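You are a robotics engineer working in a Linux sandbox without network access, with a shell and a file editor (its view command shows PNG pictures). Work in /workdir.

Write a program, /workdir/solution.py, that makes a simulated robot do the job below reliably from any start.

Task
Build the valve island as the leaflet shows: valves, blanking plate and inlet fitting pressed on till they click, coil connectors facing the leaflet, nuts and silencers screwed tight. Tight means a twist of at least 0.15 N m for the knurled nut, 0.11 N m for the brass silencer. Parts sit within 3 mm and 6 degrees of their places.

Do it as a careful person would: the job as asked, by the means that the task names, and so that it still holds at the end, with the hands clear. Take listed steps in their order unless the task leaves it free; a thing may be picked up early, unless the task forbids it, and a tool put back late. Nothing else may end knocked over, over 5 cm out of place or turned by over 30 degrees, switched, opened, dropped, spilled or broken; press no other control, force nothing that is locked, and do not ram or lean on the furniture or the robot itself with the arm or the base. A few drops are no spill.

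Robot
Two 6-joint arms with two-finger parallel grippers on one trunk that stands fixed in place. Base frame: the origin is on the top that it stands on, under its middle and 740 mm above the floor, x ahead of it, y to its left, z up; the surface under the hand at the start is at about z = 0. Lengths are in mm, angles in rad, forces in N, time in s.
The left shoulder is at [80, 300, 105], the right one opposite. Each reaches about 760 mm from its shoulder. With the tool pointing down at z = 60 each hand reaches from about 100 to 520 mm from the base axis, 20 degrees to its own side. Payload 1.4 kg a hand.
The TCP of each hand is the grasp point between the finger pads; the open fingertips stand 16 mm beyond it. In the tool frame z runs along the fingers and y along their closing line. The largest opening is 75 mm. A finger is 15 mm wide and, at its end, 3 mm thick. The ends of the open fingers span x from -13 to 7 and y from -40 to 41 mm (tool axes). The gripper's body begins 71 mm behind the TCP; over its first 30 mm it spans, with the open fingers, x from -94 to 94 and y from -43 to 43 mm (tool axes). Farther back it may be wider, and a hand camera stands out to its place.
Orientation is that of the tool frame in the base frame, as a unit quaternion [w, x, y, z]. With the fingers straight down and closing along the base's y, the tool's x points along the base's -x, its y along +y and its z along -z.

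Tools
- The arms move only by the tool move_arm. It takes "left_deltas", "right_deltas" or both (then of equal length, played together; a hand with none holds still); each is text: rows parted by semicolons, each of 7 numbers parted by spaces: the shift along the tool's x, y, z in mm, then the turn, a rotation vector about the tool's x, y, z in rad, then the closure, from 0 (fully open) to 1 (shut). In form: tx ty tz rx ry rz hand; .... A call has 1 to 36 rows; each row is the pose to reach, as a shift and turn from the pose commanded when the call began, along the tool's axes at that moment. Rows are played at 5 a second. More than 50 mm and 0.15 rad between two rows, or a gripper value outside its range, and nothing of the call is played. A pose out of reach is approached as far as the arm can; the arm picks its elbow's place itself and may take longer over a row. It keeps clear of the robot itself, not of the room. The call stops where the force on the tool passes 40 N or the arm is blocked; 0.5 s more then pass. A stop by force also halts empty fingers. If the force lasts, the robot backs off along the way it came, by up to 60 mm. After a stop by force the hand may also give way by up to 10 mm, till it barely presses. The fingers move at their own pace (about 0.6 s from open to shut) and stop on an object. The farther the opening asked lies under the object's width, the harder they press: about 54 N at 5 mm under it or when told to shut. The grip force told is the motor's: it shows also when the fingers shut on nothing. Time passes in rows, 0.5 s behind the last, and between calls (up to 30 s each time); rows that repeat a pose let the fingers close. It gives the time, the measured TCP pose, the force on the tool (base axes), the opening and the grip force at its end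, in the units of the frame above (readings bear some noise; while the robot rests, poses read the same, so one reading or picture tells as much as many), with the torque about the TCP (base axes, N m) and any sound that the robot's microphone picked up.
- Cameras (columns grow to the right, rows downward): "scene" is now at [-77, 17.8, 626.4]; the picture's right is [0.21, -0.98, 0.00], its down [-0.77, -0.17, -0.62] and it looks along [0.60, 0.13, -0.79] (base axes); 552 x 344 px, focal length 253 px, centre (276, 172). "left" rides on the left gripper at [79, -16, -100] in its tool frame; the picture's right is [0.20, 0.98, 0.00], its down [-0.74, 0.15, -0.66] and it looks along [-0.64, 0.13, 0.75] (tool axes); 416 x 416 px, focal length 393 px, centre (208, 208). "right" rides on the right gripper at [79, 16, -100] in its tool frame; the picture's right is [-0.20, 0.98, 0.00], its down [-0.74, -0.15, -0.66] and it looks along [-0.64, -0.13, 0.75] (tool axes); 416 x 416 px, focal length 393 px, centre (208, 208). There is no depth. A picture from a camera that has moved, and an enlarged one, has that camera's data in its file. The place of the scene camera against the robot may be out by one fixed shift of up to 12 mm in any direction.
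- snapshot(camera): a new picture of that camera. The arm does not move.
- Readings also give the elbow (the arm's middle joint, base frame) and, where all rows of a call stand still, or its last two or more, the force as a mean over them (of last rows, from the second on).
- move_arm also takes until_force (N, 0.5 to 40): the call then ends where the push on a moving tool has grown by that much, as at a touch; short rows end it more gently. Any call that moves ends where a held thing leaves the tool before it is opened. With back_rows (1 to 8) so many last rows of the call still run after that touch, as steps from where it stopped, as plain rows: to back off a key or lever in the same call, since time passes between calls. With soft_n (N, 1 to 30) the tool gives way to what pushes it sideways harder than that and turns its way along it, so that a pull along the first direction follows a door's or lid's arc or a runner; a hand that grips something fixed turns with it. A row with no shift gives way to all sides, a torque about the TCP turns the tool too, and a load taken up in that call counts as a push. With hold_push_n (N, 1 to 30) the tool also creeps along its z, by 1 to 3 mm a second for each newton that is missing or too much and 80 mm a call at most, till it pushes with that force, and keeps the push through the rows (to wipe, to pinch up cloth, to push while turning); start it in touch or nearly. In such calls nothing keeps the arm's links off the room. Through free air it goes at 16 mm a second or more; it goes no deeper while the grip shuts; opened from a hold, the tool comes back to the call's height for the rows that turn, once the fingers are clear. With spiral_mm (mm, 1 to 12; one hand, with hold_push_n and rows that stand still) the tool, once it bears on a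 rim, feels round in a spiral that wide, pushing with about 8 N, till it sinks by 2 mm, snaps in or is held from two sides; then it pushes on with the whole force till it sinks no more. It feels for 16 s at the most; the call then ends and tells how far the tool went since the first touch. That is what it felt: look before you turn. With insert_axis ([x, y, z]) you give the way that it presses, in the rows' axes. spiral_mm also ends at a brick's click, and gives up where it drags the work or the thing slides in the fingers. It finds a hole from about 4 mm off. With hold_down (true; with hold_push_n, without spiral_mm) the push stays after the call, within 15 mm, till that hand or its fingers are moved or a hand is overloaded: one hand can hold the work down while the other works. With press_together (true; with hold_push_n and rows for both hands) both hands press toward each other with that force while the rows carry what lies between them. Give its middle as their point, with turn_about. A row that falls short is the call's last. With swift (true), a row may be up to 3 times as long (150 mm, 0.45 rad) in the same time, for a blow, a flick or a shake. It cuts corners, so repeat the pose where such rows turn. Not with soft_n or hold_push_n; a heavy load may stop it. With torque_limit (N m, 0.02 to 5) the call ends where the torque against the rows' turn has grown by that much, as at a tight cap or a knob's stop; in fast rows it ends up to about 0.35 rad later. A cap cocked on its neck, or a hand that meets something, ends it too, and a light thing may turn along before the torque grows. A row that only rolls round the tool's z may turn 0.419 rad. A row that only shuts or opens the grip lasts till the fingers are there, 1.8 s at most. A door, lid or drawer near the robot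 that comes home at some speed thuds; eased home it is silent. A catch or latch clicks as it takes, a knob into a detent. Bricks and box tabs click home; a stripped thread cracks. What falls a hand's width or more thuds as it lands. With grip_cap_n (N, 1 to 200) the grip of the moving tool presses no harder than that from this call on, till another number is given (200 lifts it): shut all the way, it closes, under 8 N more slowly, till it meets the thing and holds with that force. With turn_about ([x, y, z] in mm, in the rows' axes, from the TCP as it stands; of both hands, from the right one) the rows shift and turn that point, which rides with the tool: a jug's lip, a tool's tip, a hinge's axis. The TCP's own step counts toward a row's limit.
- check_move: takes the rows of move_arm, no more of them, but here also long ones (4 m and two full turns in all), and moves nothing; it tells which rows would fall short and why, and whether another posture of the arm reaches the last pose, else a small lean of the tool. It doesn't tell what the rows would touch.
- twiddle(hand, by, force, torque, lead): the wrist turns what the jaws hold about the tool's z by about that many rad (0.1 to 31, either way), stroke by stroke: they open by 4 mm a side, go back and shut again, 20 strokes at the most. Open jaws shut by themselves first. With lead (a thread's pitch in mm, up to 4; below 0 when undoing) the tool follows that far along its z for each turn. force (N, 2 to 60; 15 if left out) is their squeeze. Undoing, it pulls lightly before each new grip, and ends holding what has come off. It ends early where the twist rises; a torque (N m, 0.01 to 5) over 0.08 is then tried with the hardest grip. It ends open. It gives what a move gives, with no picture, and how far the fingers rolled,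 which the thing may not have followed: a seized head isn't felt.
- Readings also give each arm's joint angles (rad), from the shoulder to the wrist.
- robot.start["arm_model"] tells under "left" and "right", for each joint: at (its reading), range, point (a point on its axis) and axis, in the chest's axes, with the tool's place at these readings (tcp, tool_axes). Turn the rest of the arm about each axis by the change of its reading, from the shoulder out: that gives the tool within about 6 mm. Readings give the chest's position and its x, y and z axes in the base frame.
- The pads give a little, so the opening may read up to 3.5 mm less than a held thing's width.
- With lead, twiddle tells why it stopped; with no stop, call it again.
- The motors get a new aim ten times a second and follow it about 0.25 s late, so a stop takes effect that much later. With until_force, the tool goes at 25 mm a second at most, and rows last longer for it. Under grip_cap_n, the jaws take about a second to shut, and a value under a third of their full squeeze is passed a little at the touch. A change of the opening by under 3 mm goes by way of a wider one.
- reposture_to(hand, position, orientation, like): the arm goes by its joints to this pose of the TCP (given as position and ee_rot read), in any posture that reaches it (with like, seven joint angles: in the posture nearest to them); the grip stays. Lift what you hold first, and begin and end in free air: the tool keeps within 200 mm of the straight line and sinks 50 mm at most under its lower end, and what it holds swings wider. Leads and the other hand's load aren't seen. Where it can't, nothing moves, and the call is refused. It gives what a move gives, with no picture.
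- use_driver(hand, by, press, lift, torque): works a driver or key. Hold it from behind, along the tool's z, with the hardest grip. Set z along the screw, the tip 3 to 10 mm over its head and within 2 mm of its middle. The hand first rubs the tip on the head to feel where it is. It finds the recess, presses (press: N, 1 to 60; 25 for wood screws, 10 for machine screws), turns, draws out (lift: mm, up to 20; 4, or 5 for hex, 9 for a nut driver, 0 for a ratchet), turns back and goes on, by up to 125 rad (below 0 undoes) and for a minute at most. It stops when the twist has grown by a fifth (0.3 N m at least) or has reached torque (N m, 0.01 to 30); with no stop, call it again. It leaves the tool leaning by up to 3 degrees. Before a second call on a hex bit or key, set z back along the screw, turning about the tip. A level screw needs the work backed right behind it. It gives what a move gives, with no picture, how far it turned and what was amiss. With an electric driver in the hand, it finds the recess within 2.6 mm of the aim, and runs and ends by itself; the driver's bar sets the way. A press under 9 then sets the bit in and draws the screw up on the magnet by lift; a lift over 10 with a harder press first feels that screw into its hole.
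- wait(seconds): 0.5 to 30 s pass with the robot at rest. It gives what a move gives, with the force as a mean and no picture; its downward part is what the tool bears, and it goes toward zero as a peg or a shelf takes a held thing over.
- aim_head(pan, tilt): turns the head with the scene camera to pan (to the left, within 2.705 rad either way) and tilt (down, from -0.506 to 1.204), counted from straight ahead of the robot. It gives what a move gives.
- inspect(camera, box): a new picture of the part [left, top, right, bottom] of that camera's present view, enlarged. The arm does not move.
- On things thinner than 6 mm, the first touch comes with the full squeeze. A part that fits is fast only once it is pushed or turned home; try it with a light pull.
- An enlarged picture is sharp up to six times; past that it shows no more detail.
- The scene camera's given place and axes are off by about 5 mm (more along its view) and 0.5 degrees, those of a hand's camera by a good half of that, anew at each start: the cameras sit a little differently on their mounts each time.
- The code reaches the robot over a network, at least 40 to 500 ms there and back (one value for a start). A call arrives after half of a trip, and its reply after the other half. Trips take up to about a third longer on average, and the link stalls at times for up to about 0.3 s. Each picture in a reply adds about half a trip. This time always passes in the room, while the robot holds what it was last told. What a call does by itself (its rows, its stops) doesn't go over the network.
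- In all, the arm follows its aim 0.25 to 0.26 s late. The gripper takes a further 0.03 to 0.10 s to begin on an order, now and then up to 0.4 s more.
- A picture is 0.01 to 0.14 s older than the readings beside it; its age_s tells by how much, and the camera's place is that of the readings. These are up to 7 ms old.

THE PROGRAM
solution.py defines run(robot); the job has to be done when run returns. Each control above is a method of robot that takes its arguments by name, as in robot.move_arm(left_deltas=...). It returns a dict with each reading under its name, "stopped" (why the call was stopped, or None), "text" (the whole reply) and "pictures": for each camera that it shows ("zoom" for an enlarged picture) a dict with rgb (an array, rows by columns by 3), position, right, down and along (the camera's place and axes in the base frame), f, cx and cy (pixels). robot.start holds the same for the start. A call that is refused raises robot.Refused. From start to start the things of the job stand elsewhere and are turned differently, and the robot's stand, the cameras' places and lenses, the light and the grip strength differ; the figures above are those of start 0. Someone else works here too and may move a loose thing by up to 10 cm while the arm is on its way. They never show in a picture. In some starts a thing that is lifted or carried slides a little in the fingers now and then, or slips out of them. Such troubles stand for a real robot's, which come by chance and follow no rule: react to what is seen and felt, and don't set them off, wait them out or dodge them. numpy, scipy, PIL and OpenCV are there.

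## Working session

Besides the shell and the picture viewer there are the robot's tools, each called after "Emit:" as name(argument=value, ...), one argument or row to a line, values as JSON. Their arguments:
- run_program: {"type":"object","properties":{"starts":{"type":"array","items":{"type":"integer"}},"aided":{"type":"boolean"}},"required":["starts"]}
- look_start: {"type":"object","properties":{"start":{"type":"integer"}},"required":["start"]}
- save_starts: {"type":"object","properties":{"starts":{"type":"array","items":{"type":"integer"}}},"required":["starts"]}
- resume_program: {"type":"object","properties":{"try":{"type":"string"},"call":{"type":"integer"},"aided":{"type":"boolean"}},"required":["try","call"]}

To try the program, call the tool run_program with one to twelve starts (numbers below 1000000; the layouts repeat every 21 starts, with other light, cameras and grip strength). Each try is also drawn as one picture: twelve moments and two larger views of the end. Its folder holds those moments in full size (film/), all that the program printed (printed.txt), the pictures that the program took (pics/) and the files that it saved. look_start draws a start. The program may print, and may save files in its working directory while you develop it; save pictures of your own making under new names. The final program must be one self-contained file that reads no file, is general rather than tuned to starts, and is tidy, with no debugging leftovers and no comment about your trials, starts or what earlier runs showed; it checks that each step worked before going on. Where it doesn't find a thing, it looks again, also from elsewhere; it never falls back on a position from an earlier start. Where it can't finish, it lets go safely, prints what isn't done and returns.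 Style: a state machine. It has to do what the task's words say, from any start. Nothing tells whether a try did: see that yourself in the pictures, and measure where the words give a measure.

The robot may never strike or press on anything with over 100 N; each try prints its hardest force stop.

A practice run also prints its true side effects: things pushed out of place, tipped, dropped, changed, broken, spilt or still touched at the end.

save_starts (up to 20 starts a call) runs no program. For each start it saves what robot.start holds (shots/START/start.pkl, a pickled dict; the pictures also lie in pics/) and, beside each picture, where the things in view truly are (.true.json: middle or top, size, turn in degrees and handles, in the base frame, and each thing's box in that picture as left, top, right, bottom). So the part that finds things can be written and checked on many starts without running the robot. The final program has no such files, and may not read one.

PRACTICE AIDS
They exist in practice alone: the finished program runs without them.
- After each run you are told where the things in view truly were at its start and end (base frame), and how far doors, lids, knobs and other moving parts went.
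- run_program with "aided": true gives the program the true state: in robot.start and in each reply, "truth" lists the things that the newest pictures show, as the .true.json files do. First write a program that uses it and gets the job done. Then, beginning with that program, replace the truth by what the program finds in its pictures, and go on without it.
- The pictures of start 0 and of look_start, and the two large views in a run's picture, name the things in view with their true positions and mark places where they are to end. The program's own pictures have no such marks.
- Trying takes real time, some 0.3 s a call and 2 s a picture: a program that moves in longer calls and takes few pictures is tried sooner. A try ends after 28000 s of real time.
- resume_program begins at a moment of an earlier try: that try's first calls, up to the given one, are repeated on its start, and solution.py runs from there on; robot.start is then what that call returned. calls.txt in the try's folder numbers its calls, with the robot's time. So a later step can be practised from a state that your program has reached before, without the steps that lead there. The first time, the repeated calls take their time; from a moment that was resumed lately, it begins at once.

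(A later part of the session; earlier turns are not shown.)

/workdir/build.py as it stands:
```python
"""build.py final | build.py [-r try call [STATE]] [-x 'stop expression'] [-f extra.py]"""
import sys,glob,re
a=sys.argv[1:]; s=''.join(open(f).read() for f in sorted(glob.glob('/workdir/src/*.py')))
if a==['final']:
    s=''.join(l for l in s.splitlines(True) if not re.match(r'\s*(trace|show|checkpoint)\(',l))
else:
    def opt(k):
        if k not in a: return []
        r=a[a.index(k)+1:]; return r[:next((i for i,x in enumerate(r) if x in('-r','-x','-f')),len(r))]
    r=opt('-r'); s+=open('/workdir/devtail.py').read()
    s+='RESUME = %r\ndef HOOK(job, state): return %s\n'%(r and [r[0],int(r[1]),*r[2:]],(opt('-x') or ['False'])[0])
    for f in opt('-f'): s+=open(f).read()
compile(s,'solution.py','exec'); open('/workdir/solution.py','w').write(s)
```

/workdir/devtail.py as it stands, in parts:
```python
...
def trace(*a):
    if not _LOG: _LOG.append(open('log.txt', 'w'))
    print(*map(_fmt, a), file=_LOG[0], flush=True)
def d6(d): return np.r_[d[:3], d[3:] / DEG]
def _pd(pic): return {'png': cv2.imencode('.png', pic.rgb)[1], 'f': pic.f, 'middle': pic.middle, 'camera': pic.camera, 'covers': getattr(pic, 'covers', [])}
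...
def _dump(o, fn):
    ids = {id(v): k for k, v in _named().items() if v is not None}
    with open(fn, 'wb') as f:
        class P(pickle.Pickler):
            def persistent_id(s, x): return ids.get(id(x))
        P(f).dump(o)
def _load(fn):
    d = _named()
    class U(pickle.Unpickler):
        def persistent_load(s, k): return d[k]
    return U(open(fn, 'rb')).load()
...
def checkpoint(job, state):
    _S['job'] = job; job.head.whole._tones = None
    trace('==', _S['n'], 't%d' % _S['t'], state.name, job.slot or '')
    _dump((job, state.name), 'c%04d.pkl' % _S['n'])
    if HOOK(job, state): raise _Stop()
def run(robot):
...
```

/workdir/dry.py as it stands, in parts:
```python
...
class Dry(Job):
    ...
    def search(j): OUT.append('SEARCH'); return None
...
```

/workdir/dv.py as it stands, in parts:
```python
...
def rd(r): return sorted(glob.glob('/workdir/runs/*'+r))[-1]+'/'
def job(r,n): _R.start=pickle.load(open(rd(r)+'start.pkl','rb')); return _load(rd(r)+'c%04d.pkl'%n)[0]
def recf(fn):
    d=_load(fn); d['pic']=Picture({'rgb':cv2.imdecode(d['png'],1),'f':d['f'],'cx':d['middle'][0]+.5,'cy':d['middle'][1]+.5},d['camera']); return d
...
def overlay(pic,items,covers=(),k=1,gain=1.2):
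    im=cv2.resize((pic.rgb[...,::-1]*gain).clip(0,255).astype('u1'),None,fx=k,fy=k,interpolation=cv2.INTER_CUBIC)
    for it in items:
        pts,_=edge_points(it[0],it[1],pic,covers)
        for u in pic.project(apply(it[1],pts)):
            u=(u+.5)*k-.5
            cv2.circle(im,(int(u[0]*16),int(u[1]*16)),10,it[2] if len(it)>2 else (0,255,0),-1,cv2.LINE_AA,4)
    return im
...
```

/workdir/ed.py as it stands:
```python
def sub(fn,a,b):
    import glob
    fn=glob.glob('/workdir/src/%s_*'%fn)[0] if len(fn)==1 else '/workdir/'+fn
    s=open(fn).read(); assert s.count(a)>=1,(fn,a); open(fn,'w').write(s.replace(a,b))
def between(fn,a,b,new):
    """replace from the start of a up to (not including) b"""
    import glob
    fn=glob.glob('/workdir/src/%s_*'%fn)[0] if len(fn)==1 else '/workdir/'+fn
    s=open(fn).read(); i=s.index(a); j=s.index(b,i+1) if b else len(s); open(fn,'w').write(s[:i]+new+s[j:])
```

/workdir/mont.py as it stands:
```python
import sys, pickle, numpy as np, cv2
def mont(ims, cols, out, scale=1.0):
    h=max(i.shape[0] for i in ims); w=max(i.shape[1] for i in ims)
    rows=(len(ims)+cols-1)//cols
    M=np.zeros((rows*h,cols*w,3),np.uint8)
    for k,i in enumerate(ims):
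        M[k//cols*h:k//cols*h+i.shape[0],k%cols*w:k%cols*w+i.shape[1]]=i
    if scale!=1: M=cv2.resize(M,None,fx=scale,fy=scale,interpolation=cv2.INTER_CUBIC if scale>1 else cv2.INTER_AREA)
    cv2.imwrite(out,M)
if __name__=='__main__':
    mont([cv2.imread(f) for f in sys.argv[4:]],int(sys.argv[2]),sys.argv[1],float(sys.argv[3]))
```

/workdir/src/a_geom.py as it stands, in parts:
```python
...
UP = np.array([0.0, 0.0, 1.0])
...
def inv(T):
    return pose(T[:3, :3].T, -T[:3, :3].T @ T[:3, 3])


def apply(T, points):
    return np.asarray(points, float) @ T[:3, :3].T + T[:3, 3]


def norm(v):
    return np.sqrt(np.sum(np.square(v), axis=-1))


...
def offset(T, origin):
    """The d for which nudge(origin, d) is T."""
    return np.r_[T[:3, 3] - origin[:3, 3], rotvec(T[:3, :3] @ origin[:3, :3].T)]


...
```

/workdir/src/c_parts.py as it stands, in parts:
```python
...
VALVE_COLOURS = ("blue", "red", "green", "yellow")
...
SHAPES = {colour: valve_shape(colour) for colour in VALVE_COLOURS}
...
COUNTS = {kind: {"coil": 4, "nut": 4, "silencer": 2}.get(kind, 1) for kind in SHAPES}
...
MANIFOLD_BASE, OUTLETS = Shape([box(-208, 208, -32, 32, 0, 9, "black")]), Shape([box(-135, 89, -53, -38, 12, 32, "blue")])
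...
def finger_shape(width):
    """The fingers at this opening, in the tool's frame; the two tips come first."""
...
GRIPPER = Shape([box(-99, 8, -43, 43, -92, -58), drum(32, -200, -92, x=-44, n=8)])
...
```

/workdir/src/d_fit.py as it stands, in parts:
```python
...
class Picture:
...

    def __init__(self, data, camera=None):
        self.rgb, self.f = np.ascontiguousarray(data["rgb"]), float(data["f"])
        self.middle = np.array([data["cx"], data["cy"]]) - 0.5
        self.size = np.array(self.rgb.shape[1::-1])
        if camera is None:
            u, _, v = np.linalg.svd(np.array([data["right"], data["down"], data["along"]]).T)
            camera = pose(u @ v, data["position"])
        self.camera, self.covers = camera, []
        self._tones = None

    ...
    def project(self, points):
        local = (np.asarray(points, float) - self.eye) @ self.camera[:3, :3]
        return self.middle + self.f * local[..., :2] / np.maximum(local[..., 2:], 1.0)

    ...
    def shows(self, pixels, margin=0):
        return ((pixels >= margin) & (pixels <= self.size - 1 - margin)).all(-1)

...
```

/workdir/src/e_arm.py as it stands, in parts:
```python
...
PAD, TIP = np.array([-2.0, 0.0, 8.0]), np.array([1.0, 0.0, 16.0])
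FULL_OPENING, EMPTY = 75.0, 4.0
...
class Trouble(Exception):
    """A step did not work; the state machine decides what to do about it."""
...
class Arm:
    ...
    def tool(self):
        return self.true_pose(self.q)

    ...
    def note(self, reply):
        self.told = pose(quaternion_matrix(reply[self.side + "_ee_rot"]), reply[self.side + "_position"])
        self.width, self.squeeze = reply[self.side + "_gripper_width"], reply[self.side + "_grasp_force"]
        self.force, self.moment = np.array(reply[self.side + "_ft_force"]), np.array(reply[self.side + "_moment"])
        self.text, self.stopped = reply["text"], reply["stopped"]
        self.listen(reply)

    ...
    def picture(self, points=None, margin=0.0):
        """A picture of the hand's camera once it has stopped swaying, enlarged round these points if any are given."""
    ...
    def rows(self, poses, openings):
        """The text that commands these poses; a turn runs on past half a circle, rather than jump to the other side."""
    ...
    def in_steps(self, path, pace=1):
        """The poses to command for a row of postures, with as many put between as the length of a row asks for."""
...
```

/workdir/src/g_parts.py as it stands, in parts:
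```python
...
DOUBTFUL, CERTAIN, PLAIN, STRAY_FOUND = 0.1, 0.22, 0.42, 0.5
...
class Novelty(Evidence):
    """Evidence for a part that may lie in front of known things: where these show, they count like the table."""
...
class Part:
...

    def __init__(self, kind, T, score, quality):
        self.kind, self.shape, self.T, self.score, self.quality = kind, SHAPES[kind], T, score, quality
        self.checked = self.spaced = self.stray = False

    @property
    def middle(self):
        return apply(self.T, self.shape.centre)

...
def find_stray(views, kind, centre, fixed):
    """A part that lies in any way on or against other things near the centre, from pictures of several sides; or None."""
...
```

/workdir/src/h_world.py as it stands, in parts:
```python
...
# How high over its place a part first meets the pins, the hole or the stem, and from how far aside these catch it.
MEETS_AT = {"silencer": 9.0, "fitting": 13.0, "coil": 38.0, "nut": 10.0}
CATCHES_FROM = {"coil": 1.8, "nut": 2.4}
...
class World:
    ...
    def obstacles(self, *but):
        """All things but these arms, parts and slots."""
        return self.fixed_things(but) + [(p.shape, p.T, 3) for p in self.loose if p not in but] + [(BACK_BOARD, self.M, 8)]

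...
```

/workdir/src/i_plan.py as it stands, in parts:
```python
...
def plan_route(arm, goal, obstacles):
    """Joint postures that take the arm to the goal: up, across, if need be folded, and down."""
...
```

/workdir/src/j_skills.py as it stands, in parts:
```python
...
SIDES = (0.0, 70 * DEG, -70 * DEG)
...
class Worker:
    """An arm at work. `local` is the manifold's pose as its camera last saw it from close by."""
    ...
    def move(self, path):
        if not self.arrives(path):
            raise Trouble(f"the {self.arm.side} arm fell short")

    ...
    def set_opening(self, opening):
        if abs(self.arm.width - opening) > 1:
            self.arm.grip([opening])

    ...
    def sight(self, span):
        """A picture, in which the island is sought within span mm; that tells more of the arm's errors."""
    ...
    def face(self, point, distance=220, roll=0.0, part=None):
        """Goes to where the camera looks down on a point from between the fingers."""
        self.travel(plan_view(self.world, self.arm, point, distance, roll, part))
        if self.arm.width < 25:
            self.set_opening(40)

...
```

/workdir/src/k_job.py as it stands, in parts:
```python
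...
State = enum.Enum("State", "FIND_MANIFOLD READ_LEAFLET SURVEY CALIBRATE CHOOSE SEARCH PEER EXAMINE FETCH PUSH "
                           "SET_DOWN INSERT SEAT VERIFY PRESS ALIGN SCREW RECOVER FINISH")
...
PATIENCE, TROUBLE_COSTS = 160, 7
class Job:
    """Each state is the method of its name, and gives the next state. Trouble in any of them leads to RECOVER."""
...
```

```bash
cd /workdir && cat > tmp/s1.py <<'E'
exec(open("dv.py").read())
r='039_start0'
fs=sorted(glob.glob(rd(r)+'r*_sight.pkl'))[:4]; print([f[-16:] for f in fs])
cs=sorted(glob.glob(rd(r)+'c*.pkl')); n=next(int(c[-8:-4]) for c in cs if int(c[-8:-4])>=int(fs[-1][-14:-10]))
J=job(r,n); W=J.world; A=J.arm
ps=[]
for f in fs[1:]:
    d=recf(f); p=d['pic']; tool=W.M@inv(d['poses'][0])@d['tool']; p.camera=tool@A.mount
    p.covers=[(finger_shape(75.),tool,2),(GRIPPER,tool,2)]; ps.append(p)
near=sorted(W.loose,key=lambda q:-sum(p.shows(p.project(q.middle),20) for p in ps)+norm(q.middle-W.M[:3,3])/1000)[:3]
ims=[]
for q in near:
    fixed=W.fixtures+[(OUTLETS,W.M,2)]+[(p.shape,p.T,2) for p in W.loose if p is not q]
    t0=time.process_time(); c=q.middle+[20,10,0]
    views=[Novelty(p,A.table,c,fixed+p.covers) for p in ps]; t1=time.process_time()
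    s=find_stray(views,q.kind,c,fixed)
    print(q.kind,'%.1f %.1f'%(t1-t0,time.process_time()-t1),s and (s.quality,d6(offset(s.T,q.T))))
    ims+= [overlay(p,[(s.shape,s.T)] if s else []) for p in ps]
cv2.imwrite('tmp/a.png',np.vstack([np.hstack(ims[i:i+3]) for i in range(0,len(ims),3)]))
E
./py tmp/s1.py
```

```text
['/r0040_sight.pkl', '/r0043_sight.pkl', '/r0046_sight.pkl', '/r0049_sight.pkl']
green 0.1 21.9 (np.float64(0.6014295938911285), array([ 2.96, -3.04, -0.9 , -5.91, -4.48,  0.54]))
nut 0.1 7.6 (np.float64(0.5078951510945272), array([  -8.92,    6.59,   14.79,  -93.76,  102.77, -104.38]))
red 0.2 0.0 None
```

View /workdir/tmp/a.png

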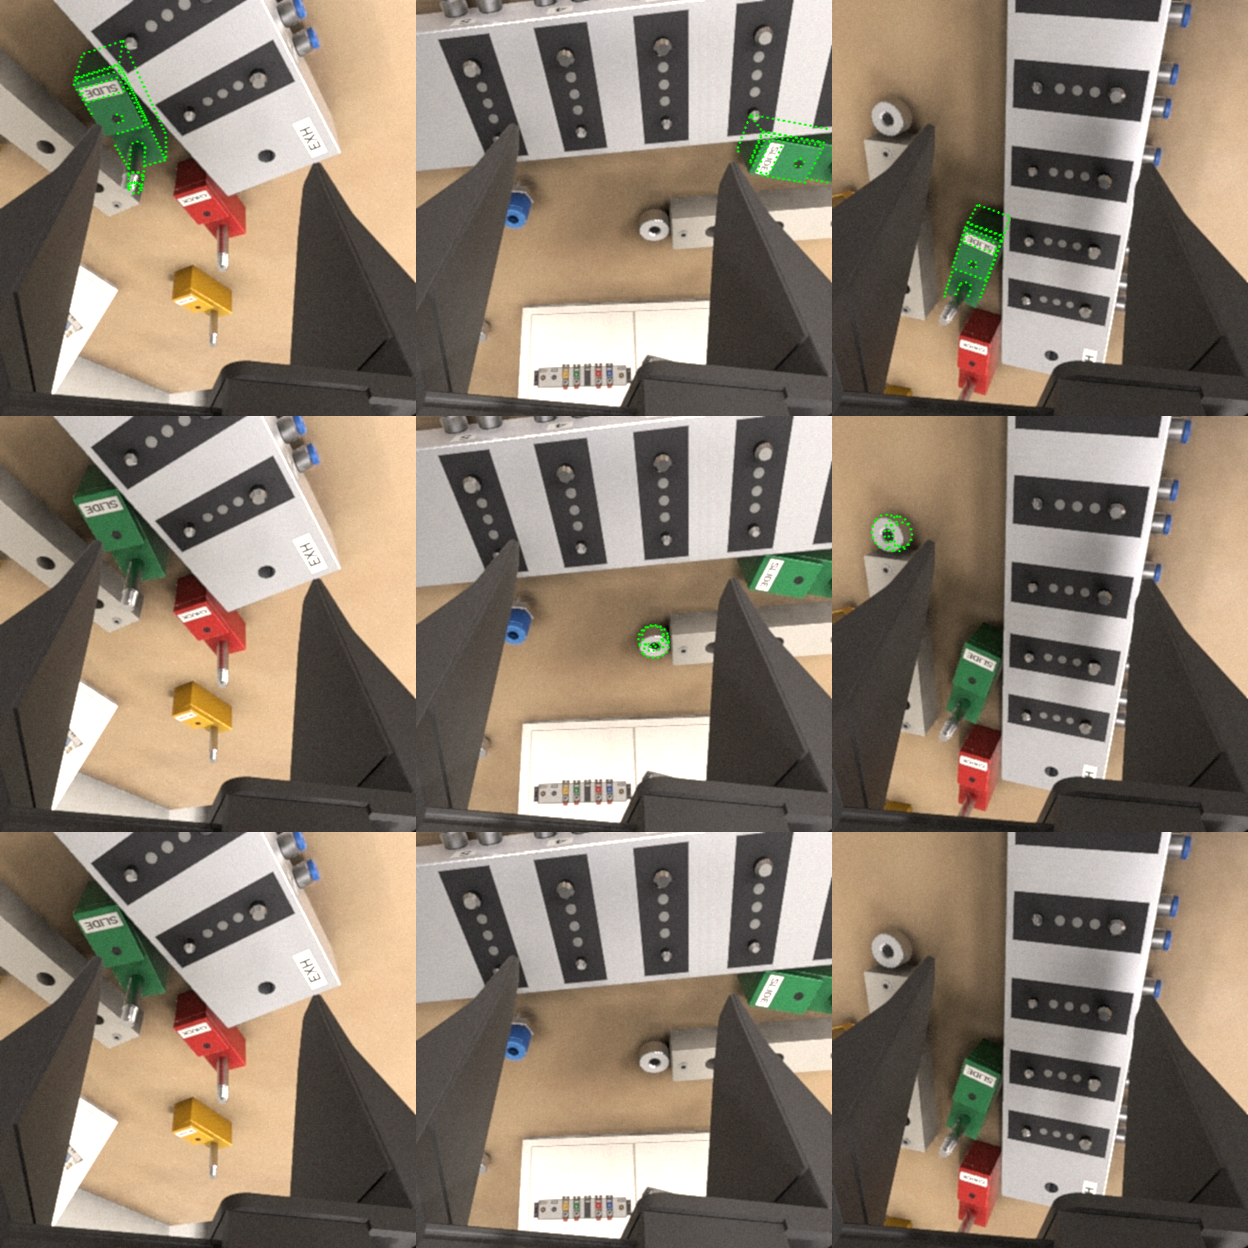

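```bash
cd /workdir && cat > tmp/s2.py <<'E'
exec(open("dv.py").read())
f=sorted(glob.glob(rd('039_start0')+'r*_load.pkl'))[20]
d=recf(f); print(d['tool'][:3,3], d['kinds']); print(type(d['truth'])); 
for t in d['truth'][:30]: print(str(t)[:230])
E
./py tmp/s2.py; cat tmp/dall.txt; cat tmp/t.py
```

```text
[409.91 198.03 122.66] ['green']
<class 'list'>
{'name': 'solenoid coil', 'centre': [423.0, -174.0, 14.0], 'size': [24.0, 44.0, 28.0], 'yaw': -135.0, 'tilt': 0, 'foot_top_z': [0.0, 28.0]}
{'name': 'blue valve', 'centre': [499.0, 301.0, 73.0], 'size': [26.0, 70.0, 66.0], 'yaw': -135.0, 'tilt': 0, 'foot_top_z': [40.0, 106.0]}
{'name': 'green valve', 'centre': [403.0, 205.0, 96.0], 'size': [26.0, 70.0, 66.0], 'yaw': -135.0, 'tilt': 1, 'foot_top_z': [63.0, 130.0]}
{'name': 'knurled nut', 'centre': [474.0, -92.0, 8.0], 'size': [23.0, 23.0, 16.0], 'yaw': 6.0, 'tilt': 0, 'foot_top_z': [0.0, 16.0]}
{'name': 'blanking plate', 'centre': [433.0, 235.0, 48.0], 'size': [26.0, 70.0, 16.0], 'yaw': -135.0, 'tilt': 0, 'foot_top_z': [40.0, 56.0]}
{'name': 'leaflet', 'centre': [713.0, 40.0, 133.0], 'size': [420.0, 193.0, 265.0], 'yaw': -138.0, 'tilt': 0, 'foot_top_z': [0.0, 265.0]}
                                           ^^^^^^^^^^^^^^
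                                           ^^^^^^^^^^^^^^
                                           ^^^^^^^^^^^^^^
                                           ^^^^^^^^^^^^^^
                                           ^^^^^^^^^^^^^^
                                           ^^^^^^^^^^^^^^
                                           ^^^^^^^^^^^^^^
                                           ^^^^^^^^^^^^^^
                                           ^^^^^^^^^^^^^^
                                           ^^^^^^^^^^^^^^
                                           ^^^^^^^^^^^^^^
                                           ^^^^^^^^^^^^^^
                                           ^^^^^^^^^^^^^^
                                           ^^^^^^^^^^^^^^
                                           ^^^^^^^^^^^^^^
                                           ^^^^^^^^^^^^^^
                                           ^^^^^^^^^^^^^^
                                           ^^^^^^^^^^^^^^
                                           ^^^^^^^^^^^^^^
                                           ^^^^^^^^^^^^^^
    for other, place, margin in (*covers, *picture.covers):
    for other, place, margin in (*covers, *picture.covers):
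    for other, place, margin in (*covers, *picture.covers):
    for other, place, margin in (*covers, *picture.covers):
    for other, place, margin in (*covers, *picture.covers):
    for other, place, margin in (*covers, *picture.covers):
    for other, place, margin in (*covers, *picture.covers):
    for other, place, margin in (*covers, *picture.covers):
    for other, place, margin in (*covers, *picture.covers):
    for other, place, margin in (*covers, *picture.covers):
    for other, place, margin in (*covers, *picture.covers):
    for other, place, margin in (*covers, *picture.covers):
    for other, place, margin in (*covers, *picture.covers):
    for other, place, margin in (*covers, *picture.covers):
    for other, place, margin in (*covers, *picture.covers):
    for other, place, margin in (*covers, *picture.covers):
    for other, place, margin in (*covers, *picture.covers):
    for other, place, margin in (*covers, *picture.covers):
    for other, place, margin in (*covers, *picture.covers):
    for other, place, margin in (*covers, *picture.covers):
  File "/workdir/src/d_fit.py", line 81, in edge_points
  File "/workdir/src/d_fit.py", line 81, in edge_points
  File "/workdir/src/d_fit.py", line 81, in edge_points
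  File "/workdir/src/d_fit.py", line 81, in edge_points
  File "/workdir/src/d_fit.py", line 81, in edge_points
  File "/workdir/src/d_fit.py", line 81, in edge_points
  File "/workdir/src/d_fit.py", line 81, in edge_points
  File "/workdir/src/d_fit.py", line 81, in edge_points
  File "/workdir/src/d_fit.py", line 81, in edge_points
  File "/workdir/src/d_fit.py", line 81, in edge_points
  File "/workdir/src/d_fit.py", line 81, in edge_points
  File "/workdir/src/d_fit.py", line 81, in edge_points
  File "/workdir/src/d_fit.py", line 81, in edge_points
  File "/workdir/src/d_fit.py", line 81, in edge_points
  File "/workdir/src/d_fit.py", line 81, in edge_points
  File "/workdir/src/d_fit.py", line 81, in edge_points
  File "/workdir/src/d_fit.py", line 81, in edge_points
  File "/workdir/src/d_fit.py", line 81, in edge_points
  File "/workdir/src/d_fit.py", line 81, in edge_points
  File "/workdir/src/d_fit.py", line 81, in edge_points
AttributeError: 'Picture' object has no attribute 'covers'
AttributeError: 'Picture' object has no attribute 'covers'
AttributeError: 'Picture' object has no attribute 'covers'
AttributeError: 'Picture' object has no attribute 'covers'
AttributeError: 'Picture' object has no attribute 'covers'
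AttributeError: 'Picture' object has no attribute 'covers'
AttributeError: 'Picture' object has no attribute 'covers'
AttributeError: 'Picture' object has no attribute 'covers'
AttributeError: 'Picture' object has no attribute 'covers'
AttributeError: 'Picture' object has no attribute 'covers'
AttributeError: 'Picture' object has no attribute 'covers'
AttributeError: 'Picture' object has no attribute 'covers'
AttributeError: 'Picture' object has no attribute 'covers'
AttributeError: 'Picture' object has no attribute 'covers'
AttributeError: 'Picture' object has no attribute 'covers'
AttributeError: 'Picture' object has no attribute 'covers'
AttributeError: 'Picture' object has no attribute 'covers'
AttributeError: 'Picture' object has no attribute 'covers'
AttributeError: 'Picture' object has no attribute 'covers'
AttributeError: 'Picture' object has no attribute 'covers'
exec(open('dv.py').read())
r=sys.argv[1]
J=job(r,int(sorted(glob.glob(rd(r)+'c*.pkl'))[-1][-8:-4]))
last={}
for f in sorted(glob.glob(rd(r)+'r*.pkl')):
    n=int(os.path.basename(f)[1:5])
    if n<int(sys.argv[2]) or n>int(sys.argv[3]): continue
    d=_load(f)
    for t in d['truth'] or []:
        k=t['name']; v=(tuple(t.get('centre',t.get('top',()))),t.get('yaw_deg',t.get('yaw')),t.get('tilt_deg',t.get('tilt')))
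        if len(sys.argv)>4 and not re.search(sys.argv[4],k): continue
        if v not in last.setdefault(k,[]): last[k].append(v); print(n,k,v)
```

```bash
cd /workdir && cat > tmp/e.py <<'E'
from ed import *
sub('d','''    def __init__(self, data, camera=None):''','''    covers = ()

    def __init__(self, data, camera=None):''')
sub('d','''        self.camera, self.covers = camera, []
        self._tones = None''','''        self.camera, self._tones = camera, None''')
sub('g','''    def __init__(self, kind, T, score, quality):''','''    checked = spaced = stray = False

    def __init__(self, kind, T, score, quality):''')
sub('g','''        self.checked = self.spaced = self.stray = False
''','')
E
./py tmp/e.py
cat > x_drop.py <<'E'
# dev only: drops the load on its way to the island, records what lies astray
_START=int(re.search(r'start(\d+)',os.getcwd())[1]); _rng=np.random.default_rng(_START); _D={'done':set(),'at':None}
_NAME={'coil':'coil','nut':'nut','plate':'plate','silencer':'silencer','fitting':'fitting'}
_all_slots=island_slots
def island_slots(order):
    S=_all_slots(order)
    if _START//21%3==0: return [s for s in S if s.kind in('silencer','fitting','plate','red','green')]
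    return [s for s in S if 'red' in str(s) or 'blue' in str(s)] if _START//21%3==1 else [s for s in S if 'green' in str(s) or 'yellow' in str(s)]
def _screw(job): job.slot.fast=job.slot.done=True; return State.CHOOSE
Job.screw=_screw
_travel=Worker.travel
def _drop_travel(w,goal):
    job,arm=_S['job'],w.arm
    if not(arm.load and job.move.final and not job.pushed) or id(job.slot) in _D['done']: return _travel(w,goal)
    _D['done'].add(id(job.slot))
    if job.slot.kind in VALVE_COLOURS and not any(s.filled for s in job.world.slots): return _travel(w,goal)
    steps=arm.in_steps(np.repeat(plan_route(arm,goal,w.world.obstacles(arm)),2,0)[:-1])
    k=max(2,int(np.argmax(norm((steps[:,:3,3]-steps[-1,:3,3])[:,:2])<=_rng.uniform(0,70)))+1)
    steps=np.concatenate([steps[:k],[steps[k-1]]*7]); op=[0]*k+[min(arm.width+14,75)]*3+[0]*4
    for i in range(0,len(steps),36):
        arm.note(arm.robot.move_arm(**{arm.side+'_deltas':arm.rows(steps[i:i+36],op[i:i+36])})); arm.commanded=steps[i:i+36][-1]
    arm.opening=0.0; _D.update(at=_S['t'],slot=job.slot,look=apply(arm.tool,PAD),before=_S['truth'])
    trace('DROPPED',job.slot,apply(inv(job.world.M),_D['look']))
    if arm.width<EMPTY: raise Trouble('the %s has slipped out'%arm.load.kind)
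    return _travel(w,goal)
Worker.travel=_drop_travel
_rec=Job.recover
def _recover(job):
    nxt=_rec(job); p=_D.pop('look',None)
    if p is None: return nxt
    w,W,kind=job.worker,job.world,_D['slot'].kind
    try:
        w.face(p*[1,1,0]+40*UP,240); job.arm.picture()
        new=[t for t in _S['truth'] if kind in t['name'] and not any(np.abs(np.subtract(t['centre'],q.middle)[:2]).max()<20 for q in W.loose if q is not job.part and q.kind==kind)
             and not any(s.filled and s.kind==kind and norm(apply(W.M@s.seat,s.shape.centre)-t['centre'])<18 for s in W.slots)]
        trace('LANDED',kind,[(apply(inv(W.M),t['centre']),t['tilt'],t['foot_top_z']) for t in new])
        t=min(new,key=lambda t:norm(t['centre']-p),default=None)
        if t and (t['foot_top_z'][0]>3 or min(abs(t['tilt']-a) for a in (0,90,180))>6):
            w.set_opening(75); c=np.array(t['centre']); ps=[]; zs=[]
            for roll in SIDES:
                w.face(c+_rng.uniform(-20,20,3),240,roll); ps.append(w.sight(15)); z=job.arm.picture(c,SHAPES[kind].radius+22); z.camera,z.covers=ps[-1].camera,ps[-1].covers; zs.append(z)
            job.head.whole._tones=None
            _dump({'pics':[_pd(x) for x in ps],'zooms':[_pd(x) for x in zs],'job':job,'t':t,'truth':_S['truth'],'kind':kind,'hand':p},'d%04d.pkl'%_S['n'])
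    except Trouble as e: trace('no record',e)
    _D['at']=_S['t']
    return nxt
Job.recover=_recover
_cp=checkpoint
def checkpoint(job,state):
    s,W=_D.get('slot'),job.world
    if _D['at'] and (s.filled or job.slot is not s and job.arm.load): _D['at']=None
    if _D['at'] and _S['t']>_D['at']+150 and not job.arm.load and state.name in('CHOOSE','PEER','SEARCH'):
        trace('GIVEN UP',s); _D['at']=None; COUNTS[s.kind]-=1; W.astray.discard(s.kind); job.patience=PATIENCE; job.peers_left=0; job.slot=None
        W.loose=[p for p in W.loose if p.kind!=s.kind or not p.stray and p.middle[2]<30 and p.quality>CERTAIN and not p.checked]
        if s.kind not in('coil','nut'): W.slots=[x for x in W.slots if s not in (x,x.under,x.under and x.under.under)]
    _cp(job,state)
E
J4=-6 TO=200 ./dall 1 2 5 6 7 11 12 14 15 16 18 19
```

```text
1 29s done 15 moves 25 PUSH:red@711/t64/200r coi0w> SEARCH
2 37s done 14 moves 23 PUSH:coi@438/t8/104 coi20w> yel15s CAL bluO10> SEARCH
5 33s done 16 moves 27 coi0w> PUSH:coi@681/t60/136r red50s> PUSH:coi@733/t56/184r CAL greO0>
6 22s done 3 moves 8 HEAD CAL PUSH:coi@582/t44/136r SEARCH
7 77s done 16 moves 25 CAL PUSH:coi@454/t8/96r PUSH:pla@435/t8/112r gre56s
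11 36s done 16 moves 27 PUSH:gre@707/t64/200r yel50s> PUSH:red@741/t60/200r red30s HEAD
12 80s done 16 moves 23 blu50s> PUSH:yel@758/t76/192r sil50(3) gre50s coi0w> coi-10(1)> CAL
14 47s done 16 moves 23 red50s> PUSH:pla@750/t68/200r PUSH:pla@550/t24/31 sil-15w> pla30w(2)> red40s gre50s> coi10w<19>> nut-20(3)
15 67s done 16 moves 22 PUSH:fit@353/t0/136 HEAD gre-20s<17>>
16 94s done 11 moves 16 HEAD PUSH:fit@466/t56/64r [97] yel0s gre0s coi10<18> SEARCH
18 33s done 16 moves 27 nut30(2)> PUSH:coi@655/t56/144r coi30w> PUSH:coi@696/t64/184r CAL
19 38s done 16 moves 24 CAL nutO35(2)> PUSH:coi@553/t20/48r PUSH:coi@691/t64/200r PUSH:nut@701/t60/200r nut40(3)
```

```bash
cd /workdir && python3 - <<'E'
import subprocess,resource
subprocess.run('J4=-6 ./py dry.py 14 >/dev/null',shell=True); print(resource.getrusage(resource.RUSAGE_CHILDREN).ru_maxrss/1024)
E
sed -i "s/    trace('==', _S\['n'\], 't%d' % _S\['t'\], state.name, job.slot or '')/    trace('==', _S['n'], 't%d' % _S['t'], state.name, job.slot or '', '| cpu', int(time.process_time()), 'MB', __import__('resource').getrusage(0).ru_maxrss \/\/ 1024)/" devtail.py; grep -n "cpu" devtail.py | cut -c1-80; head -22 src/a_geom.py; python3 build.py -x '_S["t"]>1250' -f x_drop.py
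```

```text
197.4296875
65:    trace('==', _S['n'], 't%d' % _S['t'], state.name, job.slot or '', '| cpu'
"""Builds the valve island that the leaflet shows.

Lengths are in mm, angles in rad, poses are 4 x 4 matrices. The job is a state machine (class Job, at the
end of the file); above it stand the shapes, the vision, the arms and the planning that it uses.
"""
import collections
import contextlib
import enum
import functools
import itertools
import math
import re

import cv2
import numpy as np

cv2.setNumThreads(1)

# ----------------------------------------------------------------------------------------------------------
# Poses
# ----------------------------------------------------------------------------------------------------------
```

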